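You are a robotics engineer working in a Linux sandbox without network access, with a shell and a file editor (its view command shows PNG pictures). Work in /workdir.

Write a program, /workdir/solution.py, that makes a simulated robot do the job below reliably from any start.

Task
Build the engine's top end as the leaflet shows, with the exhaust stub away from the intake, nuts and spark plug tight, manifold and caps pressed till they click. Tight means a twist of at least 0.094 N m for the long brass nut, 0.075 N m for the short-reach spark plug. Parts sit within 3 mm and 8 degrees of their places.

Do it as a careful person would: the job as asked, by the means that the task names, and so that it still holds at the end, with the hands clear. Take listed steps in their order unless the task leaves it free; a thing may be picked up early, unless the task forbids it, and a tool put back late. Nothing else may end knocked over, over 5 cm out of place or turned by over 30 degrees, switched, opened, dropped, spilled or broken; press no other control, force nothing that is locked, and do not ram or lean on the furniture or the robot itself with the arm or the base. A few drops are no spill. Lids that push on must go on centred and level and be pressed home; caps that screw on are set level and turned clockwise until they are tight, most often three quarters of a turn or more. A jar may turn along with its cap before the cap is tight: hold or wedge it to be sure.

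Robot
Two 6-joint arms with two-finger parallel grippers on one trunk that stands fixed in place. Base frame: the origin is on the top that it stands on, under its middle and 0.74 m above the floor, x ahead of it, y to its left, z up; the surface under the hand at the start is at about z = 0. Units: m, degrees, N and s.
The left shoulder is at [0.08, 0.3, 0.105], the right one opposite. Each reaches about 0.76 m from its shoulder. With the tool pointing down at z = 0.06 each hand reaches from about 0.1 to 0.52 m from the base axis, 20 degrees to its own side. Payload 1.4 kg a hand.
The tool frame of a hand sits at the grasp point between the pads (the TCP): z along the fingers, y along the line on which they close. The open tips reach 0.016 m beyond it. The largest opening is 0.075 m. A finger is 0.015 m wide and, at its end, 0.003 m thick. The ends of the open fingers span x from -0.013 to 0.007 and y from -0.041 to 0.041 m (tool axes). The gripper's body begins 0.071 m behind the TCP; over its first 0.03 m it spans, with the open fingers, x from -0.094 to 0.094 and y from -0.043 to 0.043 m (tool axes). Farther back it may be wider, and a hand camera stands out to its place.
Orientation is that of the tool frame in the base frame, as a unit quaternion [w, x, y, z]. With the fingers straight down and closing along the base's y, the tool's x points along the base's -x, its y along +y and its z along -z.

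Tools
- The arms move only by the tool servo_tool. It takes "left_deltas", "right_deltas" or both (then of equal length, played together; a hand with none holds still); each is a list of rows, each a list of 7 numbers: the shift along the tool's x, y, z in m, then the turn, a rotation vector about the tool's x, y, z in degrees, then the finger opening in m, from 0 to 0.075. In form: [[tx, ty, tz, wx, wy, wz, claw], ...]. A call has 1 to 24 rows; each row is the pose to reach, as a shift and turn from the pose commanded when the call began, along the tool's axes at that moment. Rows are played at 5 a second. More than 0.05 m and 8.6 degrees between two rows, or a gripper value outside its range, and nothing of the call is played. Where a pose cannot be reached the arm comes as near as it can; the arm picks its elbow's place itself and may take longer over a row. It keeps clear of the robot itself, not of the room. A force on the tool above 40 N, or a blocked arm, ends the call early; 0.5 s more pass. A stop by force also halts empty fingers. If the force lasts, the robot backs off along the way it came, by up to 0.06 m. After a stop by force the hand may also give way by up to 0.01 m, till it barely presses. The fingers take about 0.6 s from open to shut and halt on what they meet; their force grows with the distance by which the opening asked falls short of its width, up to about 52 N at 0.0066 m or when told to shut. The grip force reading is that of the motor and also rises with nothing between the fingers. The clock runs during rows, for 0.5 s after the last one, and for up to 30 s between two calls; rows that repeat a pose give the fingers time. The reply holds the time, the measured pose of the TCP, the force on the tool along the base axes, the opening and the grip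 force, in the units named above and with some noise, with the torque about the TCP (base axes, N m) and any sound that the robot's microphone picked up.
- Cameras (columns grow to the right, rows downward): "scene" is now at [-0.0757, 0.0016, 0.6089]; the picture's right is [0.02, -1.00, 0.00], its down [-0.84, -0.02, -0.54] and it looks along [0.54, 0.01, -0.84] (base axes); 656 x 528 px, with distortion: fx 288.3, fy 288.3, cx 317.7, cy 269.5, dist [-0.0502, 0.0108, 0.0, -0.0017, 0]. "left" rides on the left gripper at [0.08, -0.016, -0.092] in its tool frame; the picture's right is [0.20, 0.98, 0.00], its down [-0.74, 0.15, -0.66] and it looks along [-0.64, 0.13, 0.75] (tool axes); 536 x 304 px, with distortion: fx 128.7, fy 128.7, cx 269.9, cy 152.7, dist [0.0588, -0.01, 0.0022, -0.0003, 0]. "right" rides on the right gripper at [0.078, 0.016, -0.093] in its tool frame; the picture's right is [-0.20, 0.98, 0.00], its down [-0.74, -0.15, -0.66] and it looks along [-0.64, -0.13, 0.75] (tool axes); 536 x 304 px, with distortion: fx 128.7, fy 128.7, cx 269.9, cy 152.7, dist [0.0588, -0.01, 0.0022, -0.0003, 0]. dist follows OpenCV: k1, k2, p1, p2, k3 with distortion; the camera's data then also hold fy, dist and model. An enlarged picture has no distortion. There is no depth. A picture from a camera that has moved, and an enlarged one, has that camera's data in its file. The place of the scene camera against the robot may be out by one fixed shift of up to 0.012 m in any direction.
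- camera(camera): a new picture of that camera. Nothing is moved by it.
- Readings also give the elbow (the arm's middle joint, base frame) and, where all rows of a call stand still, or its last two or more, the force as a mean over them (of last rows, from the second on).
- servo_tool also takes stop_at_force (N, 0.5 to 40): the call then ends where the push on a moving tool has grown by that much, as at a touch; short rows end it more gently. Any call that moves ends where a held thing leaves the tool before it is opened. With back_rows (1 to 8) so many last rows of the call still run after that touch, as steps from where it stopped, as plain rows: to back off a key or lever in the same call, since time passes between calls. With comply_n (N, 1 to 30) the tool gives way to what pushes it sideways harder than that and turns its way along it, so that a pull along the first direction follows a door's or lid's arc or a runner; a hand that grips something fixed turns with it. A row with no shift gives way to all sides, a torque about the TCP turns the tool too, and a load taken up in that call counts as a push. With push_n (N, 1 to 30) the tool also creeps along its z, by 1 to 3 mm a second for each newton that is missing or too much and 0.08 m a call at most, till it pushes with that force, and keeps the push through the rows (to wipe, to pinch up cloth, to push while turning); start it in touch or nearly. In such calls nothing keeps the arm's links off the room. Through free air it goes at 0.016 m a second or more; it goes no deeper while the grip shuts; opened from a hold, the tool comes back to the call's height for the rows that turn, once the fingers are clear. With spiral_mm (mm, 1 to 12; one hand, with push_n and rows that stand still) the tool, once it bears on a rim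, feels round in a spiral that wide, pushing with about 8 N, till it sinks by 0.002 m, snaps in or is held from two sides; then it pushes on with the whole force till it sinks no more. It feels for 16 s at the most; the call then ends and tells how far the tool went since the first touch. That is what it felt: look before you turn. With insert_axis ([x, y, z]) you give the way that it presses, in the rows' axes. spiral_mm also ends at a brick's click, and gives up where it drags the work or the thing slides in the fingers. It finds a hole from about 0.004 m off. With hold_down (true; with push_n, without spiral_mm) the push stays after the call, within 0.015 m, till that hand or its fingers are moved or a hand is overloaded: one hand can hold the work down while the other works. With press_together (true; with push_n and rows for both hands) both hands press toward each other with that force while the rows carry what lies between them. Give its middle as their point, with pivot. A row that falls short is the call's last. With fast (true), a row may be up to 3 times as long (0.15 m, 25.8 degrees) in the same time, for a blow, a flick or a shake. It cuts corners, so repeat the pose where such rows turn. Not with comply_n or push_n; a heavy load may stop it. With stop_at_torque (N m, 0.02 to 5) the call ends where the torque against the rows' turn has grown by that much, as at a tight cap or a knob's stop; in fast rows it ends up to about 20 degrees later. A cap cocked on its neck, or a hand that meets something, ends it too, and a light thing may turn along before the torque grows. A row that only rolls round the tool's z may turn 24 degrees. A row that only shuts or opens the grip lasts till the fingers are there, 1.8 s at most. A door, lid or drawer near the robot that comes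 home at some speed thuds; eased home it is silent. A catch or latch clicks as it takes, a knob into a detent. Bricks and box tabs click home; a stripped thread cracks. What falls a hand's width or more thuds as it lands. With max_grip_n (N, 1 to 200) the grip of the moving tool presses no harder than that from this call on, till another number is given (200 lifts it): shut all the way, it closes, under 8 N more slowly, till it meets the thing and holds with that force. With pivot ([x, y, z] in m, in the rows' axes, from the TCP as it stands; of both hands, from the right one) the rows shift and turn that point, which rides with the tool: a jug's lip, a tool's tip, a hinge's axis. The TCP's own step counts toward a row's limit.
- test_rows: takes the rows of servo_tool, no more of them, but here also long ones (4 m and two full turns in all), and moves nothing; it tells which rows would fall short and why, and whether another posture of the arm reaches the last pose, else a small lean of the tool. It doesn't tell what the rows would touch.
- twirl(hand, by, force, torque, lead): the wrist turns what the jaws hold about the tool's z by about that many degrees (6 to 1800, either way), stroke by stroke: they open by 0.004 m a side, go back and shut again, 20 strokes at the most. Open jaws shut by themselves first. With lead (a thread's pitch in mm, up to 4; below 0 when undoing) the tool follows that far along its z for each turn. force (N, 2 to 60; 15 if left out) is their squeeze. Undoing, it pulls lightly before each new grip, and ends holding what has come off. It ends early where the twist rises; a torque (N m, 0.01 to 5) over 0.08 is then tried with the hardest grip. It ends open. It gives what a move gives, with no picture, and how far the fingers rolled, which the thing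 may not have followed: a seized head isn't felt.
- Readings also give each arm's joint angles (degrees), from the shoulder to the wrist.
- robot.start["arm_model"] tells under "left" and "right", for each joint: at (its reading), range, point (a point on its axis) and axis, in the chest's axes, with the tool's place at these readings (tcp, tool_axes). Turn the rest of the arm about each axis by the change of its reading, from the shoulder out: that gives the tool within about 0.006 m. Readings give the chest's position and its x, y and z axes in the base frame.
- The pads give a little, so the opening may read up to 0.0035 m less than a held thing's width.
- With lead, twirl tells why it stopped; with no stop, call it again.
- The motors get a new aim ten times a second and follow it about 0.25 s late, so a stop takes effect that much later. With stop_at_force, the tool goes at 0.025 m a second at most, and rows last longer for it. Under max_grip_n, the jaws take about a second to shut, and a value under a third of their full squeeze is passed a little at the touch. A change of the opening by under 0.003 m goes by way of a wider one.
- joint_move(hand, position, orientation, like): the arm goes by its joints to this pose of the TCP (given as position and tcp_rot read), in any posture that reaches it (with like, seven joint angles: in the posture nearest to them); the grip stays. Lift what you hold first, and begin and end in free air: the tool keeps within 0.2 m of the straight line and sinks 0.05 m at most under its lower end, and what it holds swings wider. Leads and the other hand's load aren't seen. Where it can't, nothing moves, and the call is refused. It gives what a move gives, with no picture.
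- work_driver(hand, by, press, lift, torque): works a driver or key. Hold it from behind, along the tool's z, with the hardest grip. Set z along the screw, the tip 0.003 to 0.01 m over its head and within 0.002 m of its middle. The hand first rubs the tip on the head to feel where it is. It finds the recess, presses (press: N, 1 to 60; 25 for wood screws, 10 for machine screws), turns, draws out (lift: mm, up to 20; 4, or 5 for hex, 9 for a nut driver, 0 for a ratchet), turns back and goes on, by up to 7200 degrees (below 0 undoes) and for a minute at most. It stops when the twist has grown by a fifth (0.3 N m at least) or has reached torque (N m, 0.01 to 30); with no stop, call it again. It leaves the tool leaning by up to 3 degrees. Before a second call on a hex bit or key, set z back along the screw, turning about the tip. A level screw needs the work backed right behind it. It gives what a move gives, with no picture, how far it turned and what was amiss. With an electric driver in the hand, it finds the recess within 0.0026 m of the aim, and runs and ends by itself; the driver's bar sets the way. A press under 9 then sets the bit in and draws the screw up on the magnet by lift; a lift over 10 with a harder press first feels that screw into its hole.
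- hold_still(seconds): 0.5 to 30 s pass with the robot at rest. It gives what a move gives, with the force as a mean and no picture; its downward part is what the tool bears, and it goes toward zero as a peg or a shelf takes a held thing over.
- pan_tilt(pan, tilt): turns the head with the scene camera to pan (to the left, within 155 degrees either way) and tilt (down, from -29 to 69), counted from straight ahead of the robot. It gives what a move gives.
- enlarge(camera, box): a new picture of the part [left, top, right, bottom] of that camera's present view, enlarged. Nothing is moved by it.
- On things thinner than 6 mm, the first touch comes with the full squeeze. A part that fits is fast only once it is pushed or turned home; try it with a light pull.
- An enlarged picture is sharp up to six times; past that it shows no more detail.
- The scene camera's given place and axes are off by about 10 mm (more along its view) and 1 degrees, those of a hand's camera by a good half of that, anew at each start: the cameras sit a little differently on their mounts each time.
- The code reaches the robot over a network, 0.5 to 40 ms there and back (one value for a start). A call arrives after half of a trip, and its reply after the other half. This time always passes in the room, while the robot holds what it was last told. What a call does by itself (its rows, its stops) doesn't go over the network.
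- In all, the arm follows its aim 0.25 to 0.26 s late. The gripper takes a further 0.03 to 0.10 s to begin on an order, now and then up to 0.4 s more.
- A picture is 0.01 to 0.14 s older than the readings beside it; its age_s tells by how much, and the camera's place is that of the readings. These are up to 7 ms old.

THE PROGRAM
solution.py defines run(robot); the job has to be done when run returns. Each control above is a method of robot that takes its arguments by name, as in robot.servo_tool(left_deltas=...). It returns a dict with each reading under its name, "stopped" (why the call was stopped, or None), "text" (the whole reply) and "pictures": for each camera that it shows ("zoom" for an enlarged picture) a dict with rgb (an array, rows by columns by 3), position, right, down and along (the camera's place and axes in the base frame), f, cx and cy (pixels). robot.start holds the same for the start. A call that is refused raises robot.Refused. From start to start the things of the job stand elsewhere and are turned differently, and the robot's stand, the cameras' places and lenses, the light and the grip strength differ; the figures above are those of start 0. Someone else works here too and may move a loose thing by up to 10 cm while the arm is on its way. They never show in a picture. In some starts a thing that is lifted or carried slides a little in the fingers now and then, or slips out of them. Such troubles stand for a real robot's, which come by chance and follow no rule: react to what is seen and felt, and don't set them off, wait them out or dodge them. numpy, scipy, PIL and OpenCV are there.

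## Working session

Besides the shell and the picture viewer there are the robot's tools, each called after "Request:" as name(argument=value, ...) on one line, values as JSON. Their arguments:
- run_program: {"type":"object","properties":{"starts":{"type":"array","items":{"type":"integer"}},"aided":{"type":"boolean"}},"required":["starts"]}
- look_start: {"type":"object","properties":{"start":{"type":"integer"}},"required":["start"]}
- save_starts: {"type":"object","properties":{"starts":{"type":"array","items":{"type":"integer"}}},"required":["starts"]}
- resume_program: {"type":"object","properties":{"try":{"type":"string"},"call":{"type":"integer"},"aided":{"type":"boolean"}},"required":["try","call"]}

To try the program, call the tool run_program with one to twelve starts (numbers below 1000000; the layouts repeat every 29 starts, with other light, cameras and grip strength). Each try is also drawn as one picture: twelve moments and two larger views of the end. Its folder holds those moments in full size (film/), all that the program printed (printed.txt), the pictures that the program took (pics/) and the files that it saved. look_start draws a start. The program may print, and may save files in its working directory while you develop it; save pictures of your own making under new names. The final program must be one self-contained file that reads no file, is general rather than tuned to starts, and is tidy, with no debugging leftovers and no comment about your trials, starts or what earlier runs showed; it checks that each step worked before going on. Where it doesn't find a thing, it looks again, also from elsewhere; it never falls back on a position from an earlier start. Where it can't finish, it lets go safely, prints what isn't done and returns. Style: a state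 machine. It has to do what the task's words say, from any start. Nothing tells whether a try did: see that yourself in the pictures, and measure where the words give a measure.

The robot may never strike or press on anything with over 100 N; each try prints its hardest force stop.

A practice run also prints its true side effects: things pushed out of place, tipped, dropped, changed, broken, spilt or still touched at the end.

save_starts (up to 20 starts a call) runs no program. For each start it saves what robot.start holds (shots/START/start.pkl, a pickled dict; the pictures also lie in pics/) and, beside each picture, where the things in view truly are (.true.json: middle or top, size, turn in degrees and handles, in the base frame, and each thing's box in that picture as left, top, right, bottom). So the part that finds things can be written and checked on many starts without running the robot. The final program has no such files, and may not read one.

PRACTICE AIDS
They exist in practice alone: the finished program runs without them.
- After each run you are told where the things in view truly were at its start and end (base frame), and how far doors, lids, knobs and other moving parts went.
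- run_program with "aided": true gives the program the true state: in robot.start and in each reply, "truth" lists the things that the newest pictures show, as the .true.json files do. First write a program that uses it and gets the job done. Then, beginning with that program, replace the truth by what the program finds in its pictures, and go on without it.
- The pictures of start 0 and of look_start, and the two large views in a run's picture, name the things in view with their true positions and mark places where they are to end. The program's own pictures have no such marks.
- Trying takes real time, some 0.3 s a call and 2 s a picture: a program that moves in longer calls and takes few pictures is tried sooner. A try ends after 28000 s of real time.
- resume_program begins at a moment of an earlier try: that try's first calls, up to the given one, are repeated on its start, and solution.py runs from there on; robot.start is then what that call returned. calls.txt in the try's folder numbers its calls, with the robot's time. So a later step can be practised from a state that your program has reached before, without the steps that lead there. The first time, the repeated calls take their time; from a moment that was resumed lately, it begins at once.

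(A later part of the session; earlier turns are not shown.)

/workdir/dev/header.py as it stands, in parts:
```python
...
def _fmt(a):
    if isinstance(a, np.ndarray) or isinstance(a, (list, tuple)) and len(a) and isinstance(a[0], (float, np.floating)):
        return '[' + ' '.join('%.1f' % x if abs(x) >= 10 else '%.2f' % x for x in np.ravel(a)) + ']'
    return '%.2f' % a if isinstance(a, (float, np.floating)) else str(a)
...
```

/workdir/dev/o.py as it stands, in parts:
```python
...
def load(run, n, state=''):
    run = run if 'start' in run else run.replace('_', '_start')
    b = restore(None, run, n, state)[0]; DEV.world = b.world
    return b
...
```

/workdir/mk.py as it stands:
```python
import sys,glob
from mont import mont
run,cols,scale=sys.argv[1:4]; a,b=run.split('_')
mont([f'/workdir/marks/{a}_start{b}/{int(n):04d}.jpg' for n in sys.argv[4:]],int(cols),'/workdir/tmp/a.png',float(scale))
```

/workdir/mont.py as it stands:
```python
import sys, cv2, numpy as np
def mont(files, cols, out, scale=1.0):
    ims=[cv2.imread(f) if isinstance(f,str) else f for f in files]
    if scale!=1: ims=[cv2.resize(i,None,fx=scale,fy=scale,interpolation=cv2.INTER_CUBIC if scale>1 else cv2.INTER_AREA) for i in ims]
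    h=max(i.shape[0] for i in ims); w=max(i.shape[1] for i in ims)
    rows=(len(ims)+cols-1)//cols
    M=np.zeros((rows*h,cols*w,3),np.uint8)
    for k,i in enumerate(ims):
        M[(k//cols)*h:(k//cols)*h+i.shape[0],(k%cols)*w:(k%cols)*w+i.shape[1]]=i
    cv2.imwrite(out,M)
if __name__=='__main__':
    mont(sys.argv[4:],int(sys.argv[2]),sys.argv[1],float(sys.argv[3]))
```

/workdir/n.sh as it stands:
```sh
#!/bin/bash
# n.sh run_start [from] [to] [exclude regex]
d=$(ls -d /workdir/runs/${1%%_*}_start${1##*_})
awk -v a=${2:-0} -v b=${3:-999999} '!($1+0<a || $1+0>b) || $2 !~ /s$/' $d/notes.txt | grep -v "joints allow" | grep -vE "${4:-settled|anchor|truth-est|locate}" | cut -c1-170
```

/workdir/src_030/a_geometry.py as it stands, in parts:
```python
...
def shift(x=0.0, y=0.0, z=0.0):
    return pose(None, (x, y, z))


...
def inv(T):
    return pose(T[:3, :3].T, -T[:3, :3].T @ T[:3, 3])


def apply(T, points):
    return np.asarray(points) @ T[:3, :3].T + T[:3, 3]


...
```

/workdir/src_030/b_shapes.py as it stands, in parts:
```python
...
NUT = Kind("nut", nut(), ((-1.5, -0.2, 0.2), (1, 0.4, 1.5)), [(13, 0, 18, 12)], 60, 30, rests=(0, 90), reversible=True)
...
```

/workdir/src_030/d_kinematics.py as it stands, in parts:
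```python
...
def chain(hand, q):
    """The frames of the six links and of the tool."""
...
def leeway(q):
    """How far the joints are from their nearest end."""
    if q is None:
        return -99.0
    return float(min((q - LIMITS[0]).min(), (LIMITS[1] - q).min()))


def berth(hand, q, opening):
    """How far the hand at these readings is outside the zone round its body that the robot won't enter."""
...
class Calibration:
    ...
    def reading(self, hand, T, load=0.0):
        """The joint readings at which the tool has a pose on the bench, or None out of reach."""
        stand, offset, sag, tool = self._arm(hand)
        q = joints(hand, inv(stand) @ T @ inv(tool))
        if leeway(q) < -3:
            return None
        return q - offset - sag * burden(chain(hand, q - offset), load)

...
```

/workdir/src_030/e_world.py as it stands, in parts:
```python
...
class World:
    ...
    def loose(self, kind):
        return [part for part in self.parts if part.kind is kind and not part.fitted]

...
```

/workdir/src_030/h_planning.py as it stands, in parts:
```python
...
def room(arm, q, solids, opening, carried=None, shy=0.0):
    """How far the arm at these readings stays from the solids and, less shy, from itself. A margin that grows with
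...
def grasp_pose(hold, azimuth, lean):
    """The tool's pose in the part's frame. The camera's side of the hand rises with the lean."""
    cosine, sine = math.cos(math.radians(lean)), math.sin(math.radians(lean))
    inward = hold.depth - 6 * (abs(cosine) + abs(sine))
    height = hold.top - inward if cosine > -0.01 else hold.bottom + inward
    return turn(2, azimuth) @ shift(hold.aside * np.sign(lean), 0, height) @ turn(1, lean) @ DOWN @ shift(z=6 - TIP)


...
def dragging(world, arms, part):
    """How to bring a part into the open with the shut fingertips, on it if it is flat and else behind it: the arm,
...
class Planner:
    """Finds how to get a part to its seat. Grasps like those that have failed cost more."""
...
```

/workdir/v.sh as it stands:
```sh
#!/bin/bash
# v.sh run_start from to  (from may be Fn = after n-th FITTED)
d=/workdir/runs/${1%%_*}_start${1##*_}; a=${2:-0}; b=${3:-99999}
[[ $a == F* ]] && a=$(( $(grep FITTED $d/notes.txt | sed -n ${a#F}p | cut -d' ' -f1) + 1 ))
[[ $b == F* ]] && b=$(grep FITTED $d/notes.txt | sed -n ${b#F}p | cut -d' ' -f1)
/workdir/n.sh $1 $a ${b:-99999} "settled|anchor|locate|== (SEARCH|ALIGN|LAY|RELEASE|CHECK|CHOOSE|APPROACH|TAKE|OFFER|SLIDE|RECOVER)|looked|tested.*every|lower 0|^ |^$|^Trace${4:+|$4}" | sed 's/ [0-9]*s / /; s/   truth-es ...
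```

View /workdir/tmp/b.png

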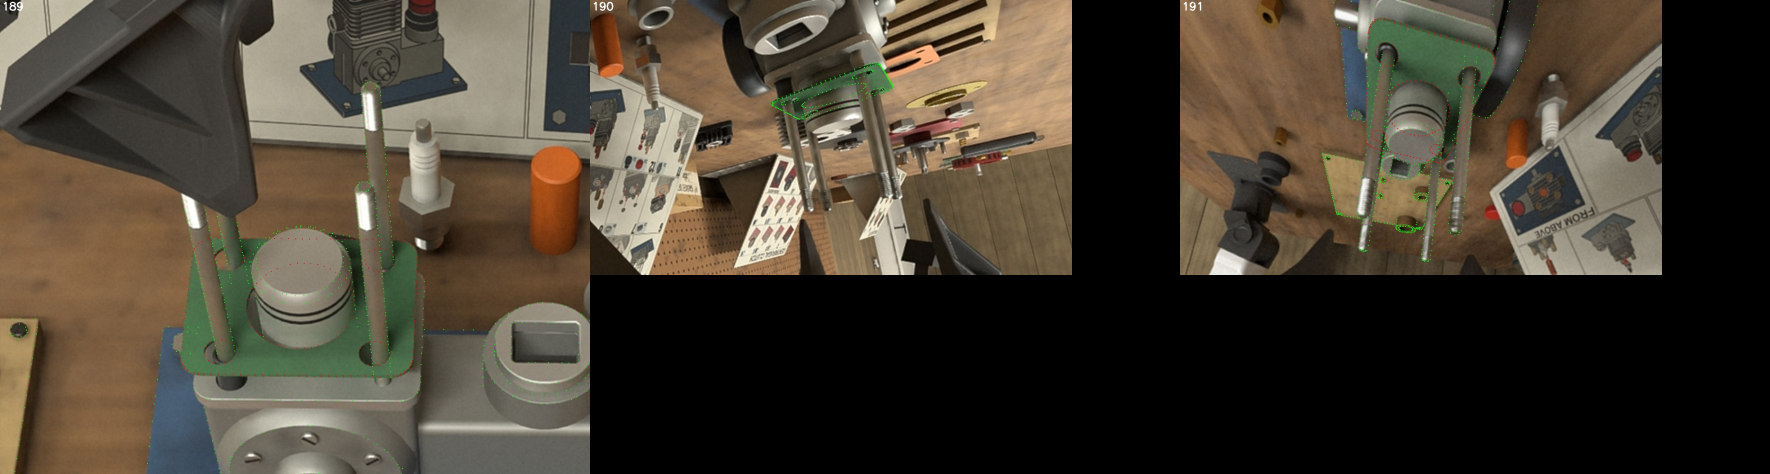

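View /workdir/tmp/a.png

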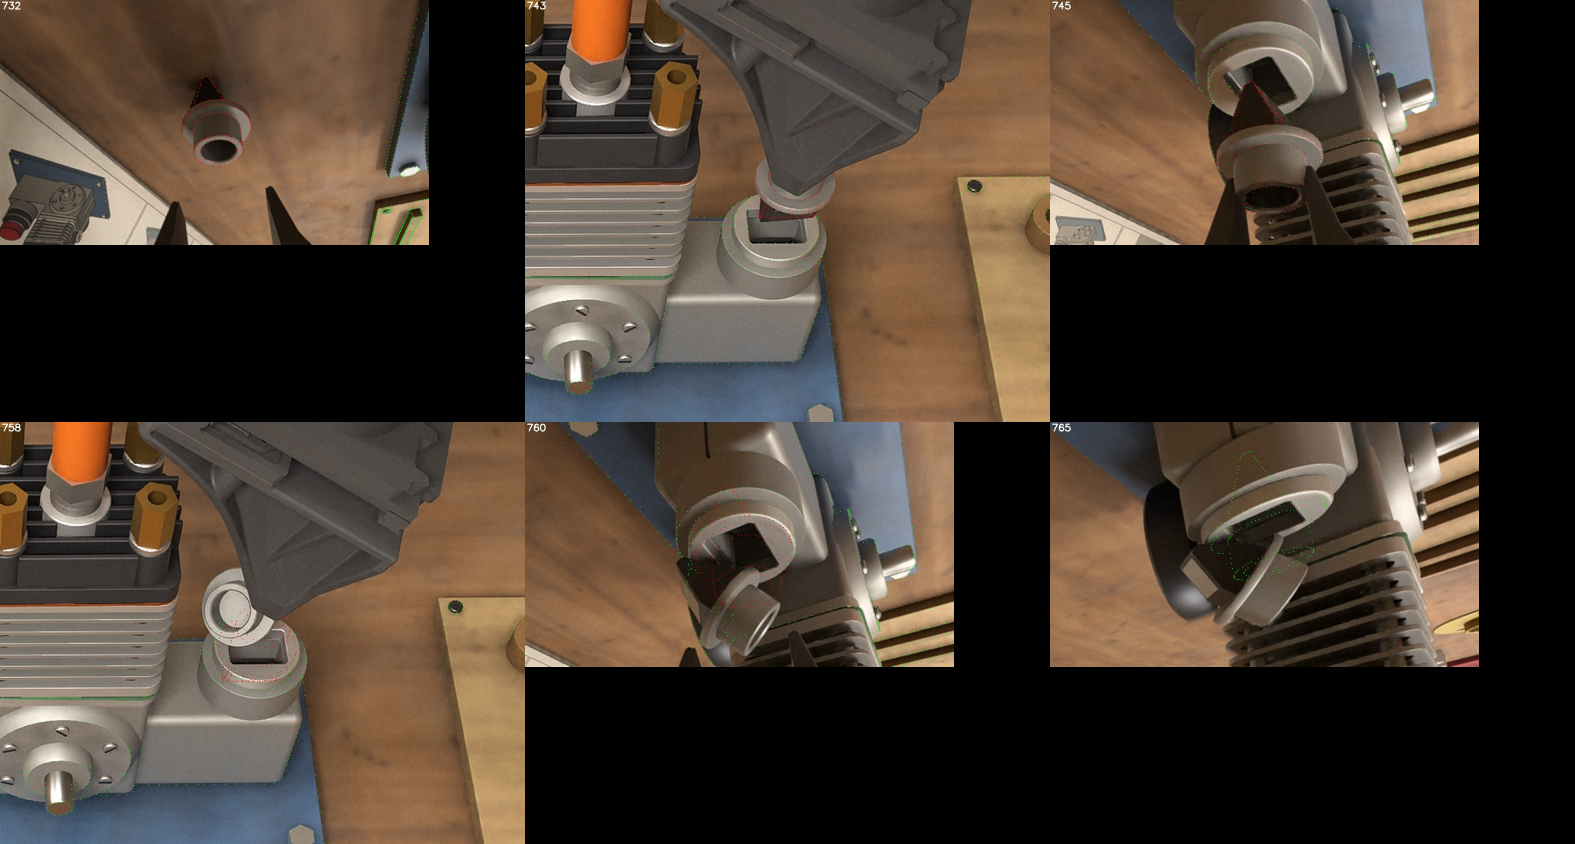

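```bash
cd /workdir && ./n.sh 030_3 570 620 "anchor|settledX|looked|SEARCH" | cut -c1-150 | tail -32; grep -E "^(61[5-9]|620) " runs/030_start3/log.txt | cut -c1-170; grep -E "found nut|refind nut" runs/030_start3/notes.txt | head -12 | cut -c1-120; echo; ./v.sh 025_3 0 999 | grep -E "nut|plan|closed" | head -30; cat dev/why.py; cat dev/o.py
```

```text
573 1030s swung 0.00 [-0.45 0.49 0.12] [-1.15 -0.86 0.45]
574 1035s swung -0.33 [0.65 -0.19 0.88] [-0.83 -0.96 0.89]
574 1035s == TIGHTEN nut
576 1037s tighten 12.50 lag 0.57 Mz 0.08 [0.29 0.14 -1.49]
577 1038s tighten 12.30 lag 1.21 Mz 0.14 [0.45 -0.06 -1.21]
578 1039s tighten 12.60 lag 1.93 Mz 0.22 [0.51 -0.40 -1.33]
579 1041s tighten 13.70 lag 1.36 Mz 0.18 [1.57 -0.84 -1.39]
579 1041s == RELEASE nut
579 1041s released [1.57 -0.84 -1.39 0.26 -0.13 13.4]
581 1044s == CHECK nut
584 1044s check nut 0.71 [0.80 0.52 0.81] [0.46 0.12 0.18 0.01 -0.33 31.1] home 0.38
584 1044s    truth-est [-0.69 0.43 -0.32] z [169.0 187.0] tilt 0 yaw 91.00
584 1044s FITTED nut
584 1044s == CHOOSE nut
584 1044s plan 52.58 right -50 spare 9 shallow 4 slide 0 lift 1.9 bite 4.2 tips -0.3 False [307.4 -204.2 8.98] None
584 1044s == APPROACH nut
587 1054s refind nut 0.23 [0.88 0.23 -0.59] z -0.79 tilt 1.42 unrest 0.79
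587 1054s    truth-est [-288.5 178.5 169.5] z [169.0 187.0] tilt 0 yaw -137.00
589 1056s refind nut 0.23 [-12.3 2.87 9.24] z 9.04 tilt 1.49 unrest 7.84
589 1056s    truth-est [-275.4 175.9 159.6] z [169.0 187.0] tilt 0 yaw -137.00
589 1056s SETBACK the part isn't where it was seen
589 1056s == RECOVER nut
590 1058s == SURVEY nut
614 1082s found nut 0.71 [-187.2 -447.2 9.02] 51.11 0.06
614 1082s == CHOOSE nut
614 1082s == DRAG nut
616 1096s refind nut 0.74 [-0.51 -0.26 2.02] z 1.60 tilt 3.49 unrest 1.94
616 1096s    truth-est [-0.24 2.78 -2.18] z [0.00 18.0] tilt 0 yaw -38.00
617 1097s settled 1 [0.13 0.46 -1.15] trim [0.00 0.00 0.00]
619 1102s dragged [-6.89 -23.4 19.6 5.32 0.10 -0.90] [-6.24 -31.4 0.00]
620 1104s == CHOOSE nut
620 1104s == PEER nut
615 1096s servo_tool right 16 {} [135.5 -332.4 52.4] F [0.90 -1.90 -0.30] M [0.03 0.10 0.04] w 0.00 45.40 wall 2050 cpu 262
617 1097s servo_tool right 1 {} [133.9 -332.5 44.4] F [0.10 0.30 0.90] M [0.03 0.03 -0.02] w 0.00 45.40 wall 2055 cpu 262
618 1099s servo_tool right 7 {} [134.1 -332.7 31.7] F [1.30 -0.10 14.3] M [-0.98 -1.63 0.06] w 0.00 46.00 wall 2057 cpu 262
619 1102s servo_tool right 13 {} [126.7 -355.5 37.3] F [0.20 10.1 14.4] M [-0.75 -1.32 0.81] w 0.00 45.40 wall 2060 cpu 262
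620 1104s servo_tool right 6 {} [128.0 -362.1 50.9] F [-2.30 1.00 0.90] M [-0.03 -0.07 -0.03] w 0.00 45.90 wall 2062 cpu 262
32 15s found nut 0.74 [-125.8 82.3 9.00] 37.97 0.06
32 15s found nut 0.69 [-219.3 -263.3 9.01] 43.54 0.03
32 15s found nut 0.64 [154.6 -365.4 9.01] 51.18 0.01
32 15s found nut 0.38 [307.4 -204.2 8.98] 59.22 0.16
414 638s refind nut 0.77 [-1.02 0.07 1.16] z 1.09 tilt 0.51 unrest 1.14
463 763s refind nut 0.83 [0.53 0.51 -1.08] z -1.14 tilt 0.58 unrest 1.14
533 922s refind nut 0.78 [1.98 0.68 -0.57] z -0.68 tilt 1.10 unrest 0.68
587 1054s refind nut 0.23 [0.88 0.23 -0.59] z -0.79 tilt 1.42 unrest 0.79
589 1056s refind nut 0.23 [-12.3 2.87 9.24] z 9.04 tilt 1.49 unrest 7.84
614 1082s found nut 0.71 [-187.2 -447.2 9.02] 51.11 0.06
616 1096s refind nut 0.74 [-0.51 -0.26 2.02] z 1.60 tilt 3.49 unrest 1.94
622 1112s found nut 0.68 [-189.0 -448.9 9.05] 52.18 0.04

0 == WAKE nut
20 == SURVEY nut
32 found nut 0.73 [-125.9 82.3 9.01] 38.21 0.05
32 found nut 0.68 [-219.3 -263.3 9.01] 42.87 0.03
32 found nut 0.64 [154.7 -365.5 9.00] 51.35 0.04
32 found nut 0.42 [306.1 -204.0 8.99] 58.41 0.15
67 plan 4.71 right -30 spare 14 shallow 0 slide 0 lift -6.0 bite 6.0 tips 40.0 False [-219.3 -263.3 9.01] None
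70 refind nut 0.83 [-1.83 -1.43 1.26] z 1.19 tilt 0.66 unrest 1.25
70 plan 4.80 right -30 spare 14 shallow 0 slide 0 lift -7.2 bite 6.0 tips 40.0 False [-221.2 -264.8 10.3] None
76 closed 12.10 [-0.35 -0.81 -1.61 -0.35 -0.04 -0.06]
exec(open('/workdir/dev/o.py').read())
for a in sys.argv[1:]:
    run,n,st=a.split(':'); b=load(run,int(n),st); W=b.world
    for p in W.loose(b.step.kind)[:2]:
        P=Planner(W,b.rig.arms,b.step,p,[]); o=P.options(p.T); t=time.time(); c,g,s=P.plan(p.T); t=time.time()-t
        ok=[g for g in o[::max(1,len(o)//150)] if g.fitted(P.solids)<1e9]
        print(a,p.kind.name,'%.2f'%p.score,p.middle,'tilt %.0f yaw %.0f under %.1f unrest %.1f'%(tilt_of(p.T),yaw_of(p.T),p.kind.underside(p.T),unrest(P.solids,p.kind,p.T)),'opts',len(o),'ok',len(ok),'leans',sorted({abs(g.lean) for g in ok})[:3],'=> %.1f'%c,g and (g.arm.hand,g.lean,g.why,round(g.span-g.width),'%.1f'%g.whole_cost),s and ('%.0f'%tilt_of(s.T),s.T[:2,3],'%.1f'%s.whole_cost),'%.1fs'%t)
"""offline: load the built sources and a saved state"""
import sys, glob, os
os.chdir('/workdir')
src = open('dev/header.py').read() + ''.join(open(f).read() for f in sorted(glob.glob('src/*.py')))
exec(compile(src, 'all', 'exec'), globals())
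DEV.out = print; Part.suspect = False; View.explained = None; World.unseen = np.zeros((0, 3))
import json
from PIL import Image
def pic(run, n):
    f = glob.glob('/workdir/runs/%s/pics/%03d_*.png' % (run, n))[0]
    d = json.load(open(f[:-3] + 'json')); d['rgb'] = np.array(Image.open(f).convert('RGB')); v = View(d); v.number = n
    return v
def load(run, n, state=''):
    run = run if 'start' in run else run.replace('_', '_start')
    b = restore(None, run, n, state)[0]; DEV.world = b.world
    return b
np.set_printoptions(precision=1, suppress=True, linewidth=160)
def looks(run):
    """yields (state, n, builder after, views) for every survey or search step"""
    run = run if 'start' in run else run.replace('_', '_start')
    fs = sorted(glob.glob('marks/%s/*.pkl' % run), key=lambda f: (int(os.path.basename(f)[:4]), os.path.getmtime(f)))
    st = [(int(os.path.basename(f)[:4]), os.path.basename(f)[5:-4]) for f in fs]
    calls = {int(l.split()[0]): l.split()[-1] for l in open('runs/%s/calls.txt' % run)}
    pics = sorted(int(os.path.basename(f).split('_')[0]) for f in glob.glob('runs/%s/pics/*zoom.png' % run))
    num = dict(zip([n for n in calls if calls[n] == 'enlarge'], pics))
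    for (n, s), (m, t) in zip(st, st[1:]):
        ns = [k for k in range(n + 1, m + 1) if k in num]
        if s in ('SURVEY', 'SEARCH') and ns:
            b = load(run, m, t); vs = [pic(run, num[k]) for k in ns]
            if s == 'SURVEY':
                vs = [v for v in vs if v.width > 600]
                for v in vs: v.T = b.rig.head_pose(); v.near = b.rig.stands() + [x for a in b.rig.arms for x in a.bodies()]
            else:
                a = min(b.rig.arms, key=lambda a: norm((b.world.base @ vs[0].read - a.camera_pose())[:3, 3]))
                for v in vs: v.T = a.camera_pose(); v.wood = b.rig.lenses[a.hand].wood; v.near = b.rig.stands() + a.other.bodies() + [x for x in a.bodies() if x[0] not in (WRIST, LENS)]
            yield s, m, b, vs
def draw(v, items, k=1.0):
    im = cv2.resize(v.rgb[:, :, ::-1], None, fx=k, fy=k)
    for shape, T, c in items:
        for u, w in v.project(apply(T, outline(shape, T, v.eye, most=400)[0])) * k:
            if 0 <= u < im.shape[1] and 0 <= w < im.shape[0]: im[int(w), int(u)] = c
    return im
def tile(ims, cols, f='tmp/a.png'):
    h, w = max(i.shape[0] for i in ims), max(i.shape[1] for i in ims); rows = -(-len(ims) // cols); o = np.zeros((h * rows, w * cols, 3), np.uint8)
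    for k, i in enumerate(ims): o[k // cols * h:, k % cols * w:][:i.shape[0], :i.shape[1]] = i
    cv2.imwrite(f, o)
def last_views(run, n, state, k):
    """the builder saved at call n and its last k pictures"""
    run = run if 'start' in run else run.replace('_', '_start')
    calls = {int(l.split()[0]): l.split()[-1] for l in open('runs/%s/calls.txt' % run)}
    pics = sorted(int(os.path.basename(f).split('_')[0]) for f in glob.glob('runs/%s/pics/*zoom.png' % run))
    num = dict(zip([m for m in calls if calls[m] == 'enlarge'][::-1], pics[::-1]))
    b = load(run, n, state); vs = [pic(run, num[m]) for m in sorted(m for m in num if m <= n)[-k:]]
    for v in vs:
        if v.width > 600: v.T = b.rig.head_pose(); v.near = b.rig.stands() + [x for a in b.rig.arms for x in a.bodies()]
        else:
            a = min(b.rig.arms, key=lambda a: norm((b.world.base @ v.read - a.camera_pose())[:3, 3]))
            v.T = a.camera_pose(); v.wood = b.rig.lenses[a.hand].wood; v.near = b.rig.stands() + a.other.bodies() + [x for x in a.bodies() if x[0] not in (WRIST, LENS)]
    return b, vs
```

```bash
cd /workdir && cat src/d_kinematics.py src/e_world.py
```

```text
# ---------------------------------------------------------------- kinematics

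SIDE = {"left": 1, "right": -1}
DOWN = pose(np.diag([-1.0, 1.0, -1.0]))
FLANGE = pose(np.array([[0, 0, 1.0], [0, 1, 0], [-1, 0, 0]]), (166.3, 0, -44))
AXES = (2, 1, 1, 1, 2, 0)
LINKS = ((0, 0, 0), (20, 0, 0), (0, 0, 264), (245, 0, 60), (74, 0, 0), (0, 0, 0))
LIMITS = ((-148, -88, -72, -88, -88, -118), (148, 118, 85, 88, 88, 118))
STIFFNESS = (80, 80, 80, 10, 10, 10)
MASSES = ((1, 1.3, (0, 0, 132)), (2, 0.9, (122, 0, 54)), (3, 0.47, (60, 0, 50)), (4, 0.4, (10, 0, 0)),
          (5, 0.6, (65, 0, -3)))
FINGER_EDGES = np.concatenate([np.linspace(a, b, 8) for a, b in itertools.pairwise(
    ((4, 1, 8), (3, 23, -70), (-87, 24, -72), (-5, 1, 10)))])
CAMERA_EDGE = np.array([(83, -21, -95), (92, -19, -110)])


def foot(hand):
    return np.array([60.0, 300.0 * SIDE[hand], 105.0])


def chain(hand, q):
    """The frames of the six links and of the tool."""
    frames, T = [], shift(*foot(hand))
    for axis, link, angle in zip(AXES, LINKS, q):
        joint = turn(axis, angle)
        joint[:3, 3] = link
        T = T @ joint
        frames.append(T)
    return frames + [T @ FLANGE]


def joints(hand, T):
    """The joint angles for a tool pose, or None beyond the arm's length."""
    wrist = T @ inv(FLANGE)
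    x, y, z = wrist[:3, 3] - foot(hand)
    swing = math.degrees(math.atan2(y, x))
    M = turn(2, -swing) @ wrist
    sway, pitch = math.asin(max(-1, min(1, M[1, 0]))), math.atan2(-M[2, 0], M[0, 0])
    roll = math.atan2(-M[1, 2], M[1, 1])
    out, up = math.hypot(x, y) - 20 - 74 * math.cos(pitch), z + 74 * math.sin(pitch)
    upper, fore = 264, math.hypot(245, 60)
    cosine = (out * out + up * up - upper * upper - fore * fore) / (2 * upper * fore)
    if abs(cosine) > 1:
        return None
    bend = math.acos(cosine)
    shoulder = math.atan2(out, up) - math.atan2(fore * math.sin(bend), upper + fore * cosine)
    elbow = bend - math.atan2(245, 60)
    return np.r_[swing, np.degrees([shoulder, elbow, pitch - shoulder - elbow, sway, roll])]


def leeway(q):
    """How far the joints are from their nearest end."""
    if q is None:
        return -99.0
    return float(min((q - LIMITS[0]).min(), (LIMITS[1] - q).min()))


def berth(hand, q, opening):
    """How far the hand at these readings is outside the zone round its body that the robot won't enter."""
    frames = chain(hand, q)
    if frames[-1][0, 3] > 330:
        return math.inf
    one = FINGER_EDGES + (0, opening / 2, 0)
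    points = apply(frames[-1], np.r_[one, one * (1, -1, 1), CAMERA_EDGE * (1, SIDE[hand], 1)])
    x, y, z = points.T
    beyond = np.array([(np.hypot(x - 60, np.maximum(abs(abs(y) - 300) - 70, 0)) - 45, z - 65), (np.hypot(x, y) - 57, z - 56)])
    stands = np.linalg.norm(np.maximum(beyond, 0), axis=1) + np.minimum(beyond.max(1), 0)
    x, y, z = apply(inv(frames[1]), points).T
    shoulder = np.sqrt((x + 41) ** 2 + (abs(y) + 20) ** 2 + (z - 23) ** 2) - 101.5
    upper_arm = np.sqrt(x * x + y * y + np.minimum(z, 0) ** 2) - 45.5
    return float(min(stands.min(), shoulder.min(), upper_arm.min()))


def burden(frames, load):
    """The torques (N m) that gravity puts on the joints with a load (kg) in the hand."""
    torque = np.zeros(6)
    for link, mass, centre in (*MASSES, (6, load, (0, 0, 15))):
        x, y, _ = apply(frames[link], centre)
        for j in range(1, min(link, 5) + 1):
            axis, origin = frames[j][:3, AXES[j]], frames[j][:3, 3]
            torque[j] += 0.00981 * mass * (axis[1] * (x - origin[0]) - axis[0] * (y - origin[1]))
    return torque


class Calibration:
    """A Kalman filter for where the bench stands and for how cameras and joints differ from their readings.

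    It holds the bench's shift and turn, the scene camera's error and, for each arm, the joints' offsets, their
    sag under load, their play and the errors of the tool's frame and of the arm's stand."""

    FIRST = {"left": 10, "right": 40}
    PLAY = np.array([0.06, 0.06, 0.08, 0.08, 0.08, 0.1])
    BACKLASH = np.array([0.135, 0.05, 0, 0.02, 0.06, 0.04])
    TRUEST = np.array([0.0, 26, -15, 80, 0, 0])

    def __init__(self, x=0.0, y=0.0):
        mean = np.r_[np.zeros(7), 0.07, 0.08, 0.28, 0.8, 0.3, np.zeros(6), 0.8, 0, -2.1, 0, 0, 0, 3.3, 0, -2.7, 0, -0.96, 0]
        arm = np.diag(np.r_[0.45, 0.25, 0.3, 2.6, 1.8, 2.2, 0.01, 0.02, 0.04, 0.15, 0.3, 0.3, self.PLAY,
                            [0.8] * 3, [0.2] * 3, [1.0] * 3, [0.2] * 3])
        for j in range(6):
            bent = self.TRUEST + arm[:6, j]
            arm[24:27, j] = (chain("left", self.TRUEST)[-1] - chain("left", bent)[-1])[:3, 3]
        self.x = np.r_[x, y, np.zeros(8), mean, mean]
        self.P = np.diag(np.r_[30, 30, 0.3, 3, 10, 10, 15, 1.2, 1.2, 1.2, np.zeros(60)] ** 2)
        self.P[10:40, 10:40] = self.P[40:, 40:] = arm @ arm.T
        self._ends = None, {}
        self._lag = {hand: np.zeros(6) for hand in SIDE}

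    def bench(self):
        """The bench's pose in the robot's base frame."""
        return shift(*self.x[:3]) @ turn(2, self.x[3])

    def head(self, read):
        """The scene camera's pose in the base frame."""
        return read @ nudged(np.eye(4), self.x[4:10])

    def _arm(self, hand):
        if self._ends[0] is not self.x:
            self._ends = self.x, {}
        if hand not in self._ends[1]:
            offset, sag, play, tool, stand = self.x[self.FIRST[hand]:][:30].reshape(5, 6)
            stand = inv(self.bench()) @ about(np.eye(4), foot(hand) * (0, 1, 0))(stand)
            self._ends[1][hand] = stand, offset + play + self._lag[hand], sag, nudged(np.eye(4), tool)
        return self._ends[1][hand]

    def frames(self, hand, q, load=0.0):
        """The links and the tool in the bench's frame at these readings."""
        stand, offset, sag, tool = self._arm(hand)
        frames = stand @ chain(hand, q + offset + sag * burden(chain(hand, q), load))
        frames[-1] = frames[-1] @ tool
        return frames

    def reading(self, hand, T, load=0.0):
        """The joint readings at which the tool has a pose on the bench, or None out of reach."""
        stand, offset, sag, tool = self._arm(hand)
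        q = joints(hand, inv(stand) @ T @ inv(tool))
        if leeway(q) < -3:
            return None
        return q - offset - sag * burden(chain(hand, q - offset), load)

    def moved(self, hand, path):
        """Follows the backlash along a path of readings, and forgets the play of joints that have moved."""
        steps = np.diff(path, axis=0)
        for step in steps:
            self._lag[hand] = np.clip(self._lag[hand] - step, -self.BACKLASH, self.BACKLASH)
        at = self.FIRST[hand] + 12 + np.arange(6)
        kept = np.ones(len(self.x))
        kept[at] = np.exp(-np.abs(steps).sum(0) / 8)
        self.x, self.P = self.x * kept, self.P * np.outer(kept, kept)
        self.P[at, at] += (1 - kept[at] ** 2) * self.PLAY ** 2

    def slopes(self, camera):
        """How the pose that camera() gives changes with the filter's state."""
        now, x, columns = camera(), self.x, []
        for step in 0.01 * np.eye(len(x)):
            self.x = x + step
            columns.append(gap(now, camera()) / 0.01)
        self.x = x
        return np.array(columns).T

    def spread(self, J):
        return J @ self.P @ J.T + np.diag(np.tile([0.02] * 3 + [0.002] * 3, len(J) // 6) ** 2)

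    def assume(self, camera, T):
        """Takes the likeliest state in which the camera has that pose, without becoming any surer."""
        for _ in range(2):
            J = self.slopes(camera)
            self.x = self.x + self.P @ J.T @ np.linalg.solve(self.spread(J), gap(camera(), T))

    def learn(self, J, fit):
        spread, information = self.spread(J), fit.information / 4
        self.x = self.x + self.P @ J.T @ np.linalg.solve(spread, fit.x)
        gain = self.P @ J.T @ np.linalg.solve(np.eye(len(J)) + information @ spread, information)
        self.P = self.P - gain @ J @ self.P
        self.P = (self.P + self.P.T) / 2


# ---------------------------------------------------------------- what stands where

def solid(points, top=None):
    """An upright box or cylinder round the points: middle, direction, half sides, rounding and top."""
    flat = np.ascontiguousarray(points[:, :2], np.float32)
    top = points[:, 2].max() if top is None else top
    (x, y), (length, width), angle = cv2.minAreaRect(flat)
    radius = float(np.linalg.norm(flat - (x, y), axis=1).max())
    if math.pi * radius ** 2 < length * width:
        return [x, y, 1, 0, 0, 0, radius, top]
    return [x, y, math.cos(math.radians(angle)), math.sin(math.radians(angle)), length / 2, width / 2, 0, top]


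def stepped(points, shares=(0, 0.3, 0.5, 0.7)):
    """Solids that follow a body where it narrows toward its top."""
    low, high = points[:, 2].min(), points[:, 2].max()
    solids = []
    for lower, upper in zip(shares, (*shares[1:], 1)):
        step = solid(points[points[:, 2] >= low + lower * (high - low)], low + upper * (high - low))
        if solids and sum(step[4:7]) > sum(solids[-1][4:7]) - 1.5:
            solids[-1][7] = step[7]
        else:
            solids.append(step)
    return solids


def beside(solids, points):
    """How far each point is from each solid, seen from above."""
    x, y, c, s, a, b, rounding, _ = solids.T[:, :, None]
    dx, dy = points[:, 0] - x, points[:, 1] - y
    u, v = np.abs(c * dx + s * dy) - a, np.abs(c * dy - s * dx) - b
    return np.sqrt(np.maximum(u, 0) ** 2 + np.maximum(v, 0) ** 2) + np.minimum(np.maximum(u, v), 0) - rounding


def floor_under(solids, points, margin):
    """The top of the highest solid that comes within a margin of each point, seen from above."""
    return ((beside(solids, points) < margin) * solids[:, 7:]).max(0)


def distances(solids, points, far=40.0):
    """How far each point is from the nearest solid."""
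    low, high = points.min(0), points.max(0)
    close = beside(solids, (low + high)[None] / 2)[:, 0] < far + norm((high - low)[:2]) / 2
    solids = solids[close & (solids[:, 7] > low[2] - far)].astype(np.float32)
    points = points.astype(np.float32)
    side, over = beside(solids, points), points[:, 2] - solids[:, 7:]
    apart = np.where((side > 0) & (over > 0), np.sqrt(side * side + over * over), np.maximum(side, over))
    return apart.min(0, initial=far)


FIXED = np.array([solid(piece.faces.reshape(-1, 3)) for piece in FIXTURES + NEIGHBOURS + [TABLE]]
                 + [[x + dx, y + dy, 1, 0, 0, 0, (outer - inner) / 2, top] for x, y, outer, inner, top in HOLDERS
                    for dx, dy, _ in circle((outer + inner) / 2, 0, int(outer))])


class Part:
    """A part with its pose, how well it showed there and from where. It is suspect if a second look didn't show it."""

    def __init__(self, kind, T, score, eye):
        self.kind, self.T, self.score, self.eye = kind, T, score, eye
        self.fitted = self.suspect = False

    @property
    def middle(self):
        return apply(self.T, self.kind.middle)

    @property
    def skin(self):
        return apply(self.T, self.kind.skin)

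    def overlaps(self, other):
        """Whether the two can't both be there, or are one part seen at two depths."""
        if self.kind is other.kind and norm(np.cross(other.middle - self.middle, unit(self.eye - self.middle))) < 6:
            return True
        return any(beside(np.array([solid(a.skin)]), b.middle[None])[0, 0] < 0
                   and b.skin[:, 2].min() < a.skin[:, 2].max() - 0.6 and a.skin[:, 2].min() < b.skin[:, 2].max() + 1
                   for a, b in ((self, other), (other, self))) or norm(self.middle - other.middle) < 8


class World:
    """The bench with the parts that are known to lie on it or to sit on the engine."""

    def __init__(self):
        self.calibration = Calibration()
        self.leaflet = None
        self.parts, self.mirages, self.unseen = [], [], np.zeros((0, 3))

    @property
    def base(self):
        return inv(self.calibration.bench())

    @property
    def complete(self):
        return sum(not part.suspect for part in self.parts) == len(STEPS)

    @property
    def doubts(self):
        return [part for part in self.parts if part.score < CLEAR and not part.suspect]

    @property
    def blind(self):
        """Solids for the spots that no picture has shown."""
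        return np.c_[self.unseen[:, :2], np.tile([1, 0, 0, 0, 8, 0], (len(self.unseen), 1))]

    def loose(self, kind):
        return [part for part in self.parts if part.kind is kind and not part.fitted]

    def bodies(self, but=None):
        return [(BENCH, np.eye(4))] + [(part.kind.shape, part.T) for part in self.parts if part is not but]

    def furniture(self):
        """The solids of everything but the parts."""
        robot = [circle(52, 60), circle(42, 130), circle(24, 330) - (8, 0, 0), circle(40, 700) - (50, 0, 0)]
        robot += [ring + (60, y, 0) for y in (-300, 300) for ring in (circle(40, 140), oblong(68, 200, 2))]
        board = [oblong(200 - x, 435, 1.74 * (x + 10)) + (100 + x / 2 - 3, 0, 0) for x in range(0, 150, 10)]
        return np.r_[FIXED, [solid(apply(self.base, ring)) for ring in robot],
                     [solid(apply(self.leaflet, ring)) for ring in board]]

    def solids(self, but=None):
        parts = [step for part in self.parts if part is not but for step in stepped(part.skin)]
        return np.r_[self.furniture(), np.reshape(parts, (-1, 8))]

    def floors(self):
        """The solids on which a part may rest."""
        solids = np.r_[self.furniture(), np.reshape([solid(part.skin) for part in self.parts if part.fitted], (-1, 8))]
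        engine = np.hypot(*solids[:, :2].T) < 100
        return solids[(solids[:, 4:6].max(1) > 16) & (engine | (solids[:, 7] < 18))]


def unrest(solids, kind, T):
    """How deep a part with that pose would be in the solids, or how far one side of it would be from support."""
    points = apply(T, kind.skin)
    apart = distances(solids, points, 10.0)
    sides = circle(1, 0, 8) @ (points - apply(T, kind.middle)).T > -0.1 * kind.radius
    return float(max(-apart.min(), np.where(sides, apart, 10).min(1).max()))


def supported(floors, kind, T, eye):
    """The poses like T, on the line of sight through it, in which a part rests on one of the floors."""
    middle, found = apply(T, kind.middle), []
    levels = np.unique(floors[:, 7])[::-1]
    moves = (levels - kind.underside(T))[:, None] * (middle - eye) / (middle[2] - eye[2])
    for level, move, apart in zip(levels, moves, beside(floors, middle + moves).T):
        if (apart[floors[:, 7] == level].min() < (0.5 * kind.radius if kind.height < 2 else 2.5)
                and apart[floors[:, 7] > level].min(initial=0) > -1.5):
            found.append(shift(*move) @ T)
    return found
```

```bash
cd /workdir && python3 dev/why.py 030_3:614:CHOOSE; grep -E "plan|closed|SETB|DRAG|drag" runs/025_start11/notes.txt runs/025_start9/notes.txt | cut -c1-170; grep -E "found nut|plan|closed|SETB|DRAG|drag" runs/020_start3/notes.txt | tail -12 | cut -c1-170; cat > tmp/t.py <<'EOF'
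exec(open('/workdir/dev/o.py').read())
b=load('030_3',614,'CHOOSE'); W=b.world; p=W.loose(NUT)[0]; arm=b.rig.arms[1]
P=Planner(W,b.rig.arms,b.step,p,[])
print(apply(inv(W.base),p.middle))
rows=[]
solids=P.solids; walls=solids[solids[:,7]>3]
for az in range(0,360,15):
  for lean in range(-80,81,10):
    for a in b.rig.arms:
      T=p.T@grasp_pose(NUT.holds[0],az,lean); q=a.reading(T)
      if leeway(q)>0:
        q2=a.reading(shift(z=25)@T)
        rows.append((min(berth(a.hand,q,19)-4,room(a,q,walls,19)),a.hand,az,lean,berth(a.hand,q,19),room(a,q,walls,19),leeway(q),q, q2 is not None and berth(a.hand,q2,19), leeway(q2)))
for r in sorted(rows,key=lambda r:-r[0])[:14]: print(*[_fmt(x) for x in r])
arm,tool,step=dragging(W,b.rig.arms,p); q=arm.reading(tool); print(q,berth('right',q,0),room(arm,q,walls,0)); f=chain('right',q); print(f[-1][:3,3],apply(f[-1]@arm.mount,(0,0,0)), f[-1][:3,:3])
EOF
python3 tmp/t.py; python3 mk.py 030_3 2 0.5 616 622; cp tmp/a.png tmp/b.png; python3 - <<'EOF'
from PIL import Image
import glob
print(glob.glob('/workdir/runs/030_start3/film/*'))
EOF
```

```text
030_3:614:CHOOSE nut 0.71 [-187.2 -447.2    9. ] tilt 0 yaw 51 under 0.0 unrest 0.0 opts 30 ok 2 leans [40, 45] => inf None None 6.2s
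runs/025_start11/notes.txt:59 104s plan 16.65 right 35 spare 9 shallow 0 slide -1 lift -5.7 bite 3.4 tips 40.0 False [-183.7 -421.1 8.98] 0.00
runs/025_start11/notes.txt:62 116s plan 13.96 right 30 spare 9 shallow 0 slide -1 lift -6.8 bite 3.6 tips 40.0 False [-184.1 -421.9 11.0] 0.00
runs/025_start11/notes.txt:66 122s closed 12.00 [-0.23 0.73 0.69 0.20 -0.22 0.17]
runs/025_start11/notes.txt:76 137s plan 3.09 left -25 spare 14 shallow 0 slide 0 lift -6.0 bite 6.0 tips 38.3 False [-147.9 -175.3 9.00] None
runs/025_start11/notes.txt:79 148s plan 3.14 left -25 spare 14 shallow 0 slide 0 lift -5.2 bite 6.0 tips 37.8 False [-147.8 -176.3 8.46] None
runs/025_start11/notes.txt:85 154s closed 12.20 [0.06 -0.45 -1.06 -0.14 0.11 -0.18]
runs/025_start9/notes.txt:44 67s plan 23.57 right 20 spare 9 shallow 0 slide -1 lift -5.8 bite 3.2 tips 27.0 False [-196.0 -293.2 9.00] 0.00
runs/025_start9/notes.txt:48 82s plan 26.60 right 20 spare 9 shallow 0 slide -1 lift -7.8 bite 3.2 tips 28.5 False [-196.1 -291.2 11.0] 0.00
runs/025_start9/notes.txt:52 88s closed 12.00 [-0.29 -0.21 0.09 -0.31 0.32 -0.11]
runs/025_start9/notes.txt:62 102s plan 2.39 left -25 spare 14 shallow 0 slide 0 lift -6.0 bite 6.0 tips 40.0 False [-187.1 -112.5 9.01] None
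runs/025_start9/notes.txt:65 113s plan 2.40 left -25 spare 14 shallow 0 slide 0 lift -6.1 bite 6.0 tips 40.0 False [-186.8 -112.5 9.28] None
runs/025_start9/notes.txt:69 118s closed 12.00 [-0.48 0.22 -0.30 -0.13 0.24 -0.18]
787 1092s plan 21.93 right -125 spare 14 shallow 0 slide 0 lift 1.9 bite 3.4 tips 37.6 True [-392.2 -591.2 6.50] 90.00
792 1108s SETBACK the part isn't where it was seen
862 1248s found nut 0.46 [-393.3 -499.2 6.50] 132.13 90.44
888 1248s plan 19.07 right -90 spare 14 shallow 0 slide 0 lift -0.5 bite 5.5 tips 40.0 True [-393.3 -499.2 6.50] 90.00
893 1264s SETBACK the part isn't where it was seen
972 1430s found nut 0.68 [-189.8 -446.6 9.06] 52.22 0.01
994 1450s found nut 0.54 [-397.4 -248.8 8.98] 82.84 0.01
1078 1450s plan 15.36 right 25 spare 14 shallow 0 slide 0 lift -5.8 bite 5.1 tips 40.0 False [-397.4 -248.8 8.98] 0.00
1083 1471s SETBACK the part isn't where it was seen
1117 1524s found nut 0.52 [-393.6 -592.3 6.48] 128.74 90.60
1135 1524s plan 21.92 right 55 spare 14 shallow 0 slide 0 lift 2.0 bite 3.4 tips 36.7 True [-393.6 -592.3 6.48] 90.00
1140 1541s SETBACK the part isn't where it was seen
[ 122.7 -342.5    9.2]
12.95 right 300 80 16.95 12.95 1.46 [-15.8 56.9 27.6 86.5 -7.73 -0.11] 15.07 -1.99
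12.36 right 300 70 16.36 12.36 5.71 [-15.8 47.2 31.4 82.3 -7.45 -1.30] 11.41 1.44
9.75 right 285 80 13.75 9.75 0.65 [-26.6 57.1 26.5 87.4 -3.60 0.84] 13.97 -2.76
9.25 right 285 70 13.25 9.25 4.93 [-26.5 47.5 30.3 83.1 -3.52 0.37] 13.49 0.72
8.23 right 285 60 12.23 8.23 9.15 [-26.5 37.6 34.4 78.8 -3.41 -0.09] 11.20 4.17
7.15 right 300 60 11.15 7.15 9.86 [-15.9 37.2 35.5 78.1 -7.12 -2.50] 6.62 4.80
4.75 right 270 50 8.75 4.75 13.19 [-36.9 27.1 38.7 74.8 0.21 2.59] 9.02 7.51
4.49 left 195 -80 8.49 4.49 48.40 [-74.8 53.8 -3.42 -38.4 -39.6 8.79] 8.85 48.35
3.85 right 285 50 7.85 3.85 13.21 [-26.6 27.2 38.8 74.8 -3.27 -0.57] 5.48 7.52
-0.40 right 270 40 3.60 -0.40 16.99 [-36.6 16.4 43.2 71.0 0.03 2.91] 5.36 10.70
-1.11 right 300 50 2.89 -1.11 13.81 [-16.2 26.7 39.8 74.2 -6.70 -3.73] 0.57 8.04
-4.03 left 195 -70 7.95 -4.03 51.16 [-75.8 51.8 -11.1 -16.7 -36.8 15.8] 8.39 51.12
-4.15 left 180 -80 9.87 -4.15 30.79 [-71.6 59.8 -17.2 -25.9 -57.2 15.5] 10.20 30.75
-4.74 right 240 20 -0.05 -4.74 23.42 [-53.2 -9.18 54.1 64.6 3.54 15.8] 2.64 16.24
[-26.8  22.9  41.4  71.3   1.    3.3] 10.674929842364122 6.674929842364122
[ 134.4 -331.5   16.8] [ 145.2 -323.2  128.1] [[-0.6  0.5 -0.6]
 [ 0.4  0.9  0.3]
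 [ 0.7 -0.  -0.7]]
['/workdir/runs/030_start3/film/10_1096s.png', '/workdir/runs/030_start3/film/03_165s.png', '/workdir/runs/030_start3/film/01_60s.png', '/workdir/runs/030_start3/film/07_542s.png', '/workdir/runs/030_start3/film/05_288s.png', '/workdir/runs/030_start3/film/00_0s.png', '/workdir/runs/030_start3/film/09_924s.png', '/workdir/runs/030_start3/film/08_673s.png', '/workdir/runs/030_start3/film/02_112s.png', '/workdir/runs/030_start3/film/06_358s.png', '/workdir/runs/030_start3/film/11_1243s.png', '/workdir/runs/030_start3/film/04_206s.png'][ WARN:0@0.029] global loadsave.cpp:275 findDecoder imread_('/workdir/marks/030_start3/0622.jpg'): can't open/read file: check file path/integrity
Traceback (most recent call last):
  File "/workdir/mk.py", line 4, in <module>
    mont([f'/workdir/marks/{a}_start{b}/{int(n):04d}.jpg' for n in sys.argv[4:]],int(cols),'/workdir/tmp/a.png',float(scale))
    ~~~~^^^^^^^^^^^^^^^^^^^^^^^^^^^^^^^^^^^^^^^^^^^^^^^^^^^^^^^^^^^^^^^^^^^^^^^^^^^^^^^^^^^^^^^^^^^^^^^^^^^^^^^^^^^^^^^^^^^^^
  File "/workdir/mont.py", line 4, in mont
    if scale!=1: ims=[cv2.resize(i,None,fx=scale,fy=scale,interpolation=cv2.INTER_CUBIC if scale>1 else cv2.INTER_AREA) for i in ims]
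                      ~~~~~~~~~~^^^^^^^^^^^^^^^^^^^^^^^^^^^^^^^^^^^^^^^^^^^^^^^^^^^^^^^^^^^^^^^^^^^^^^^^^^^^^^^^^^^^^^^
cv2.error: OpenCV(4.12.0) /io/opencv/modules/imgproc/src/resize.cpp:4208: error: (-215:Assertion failed) !ssize.empty() in function 'resize'
```

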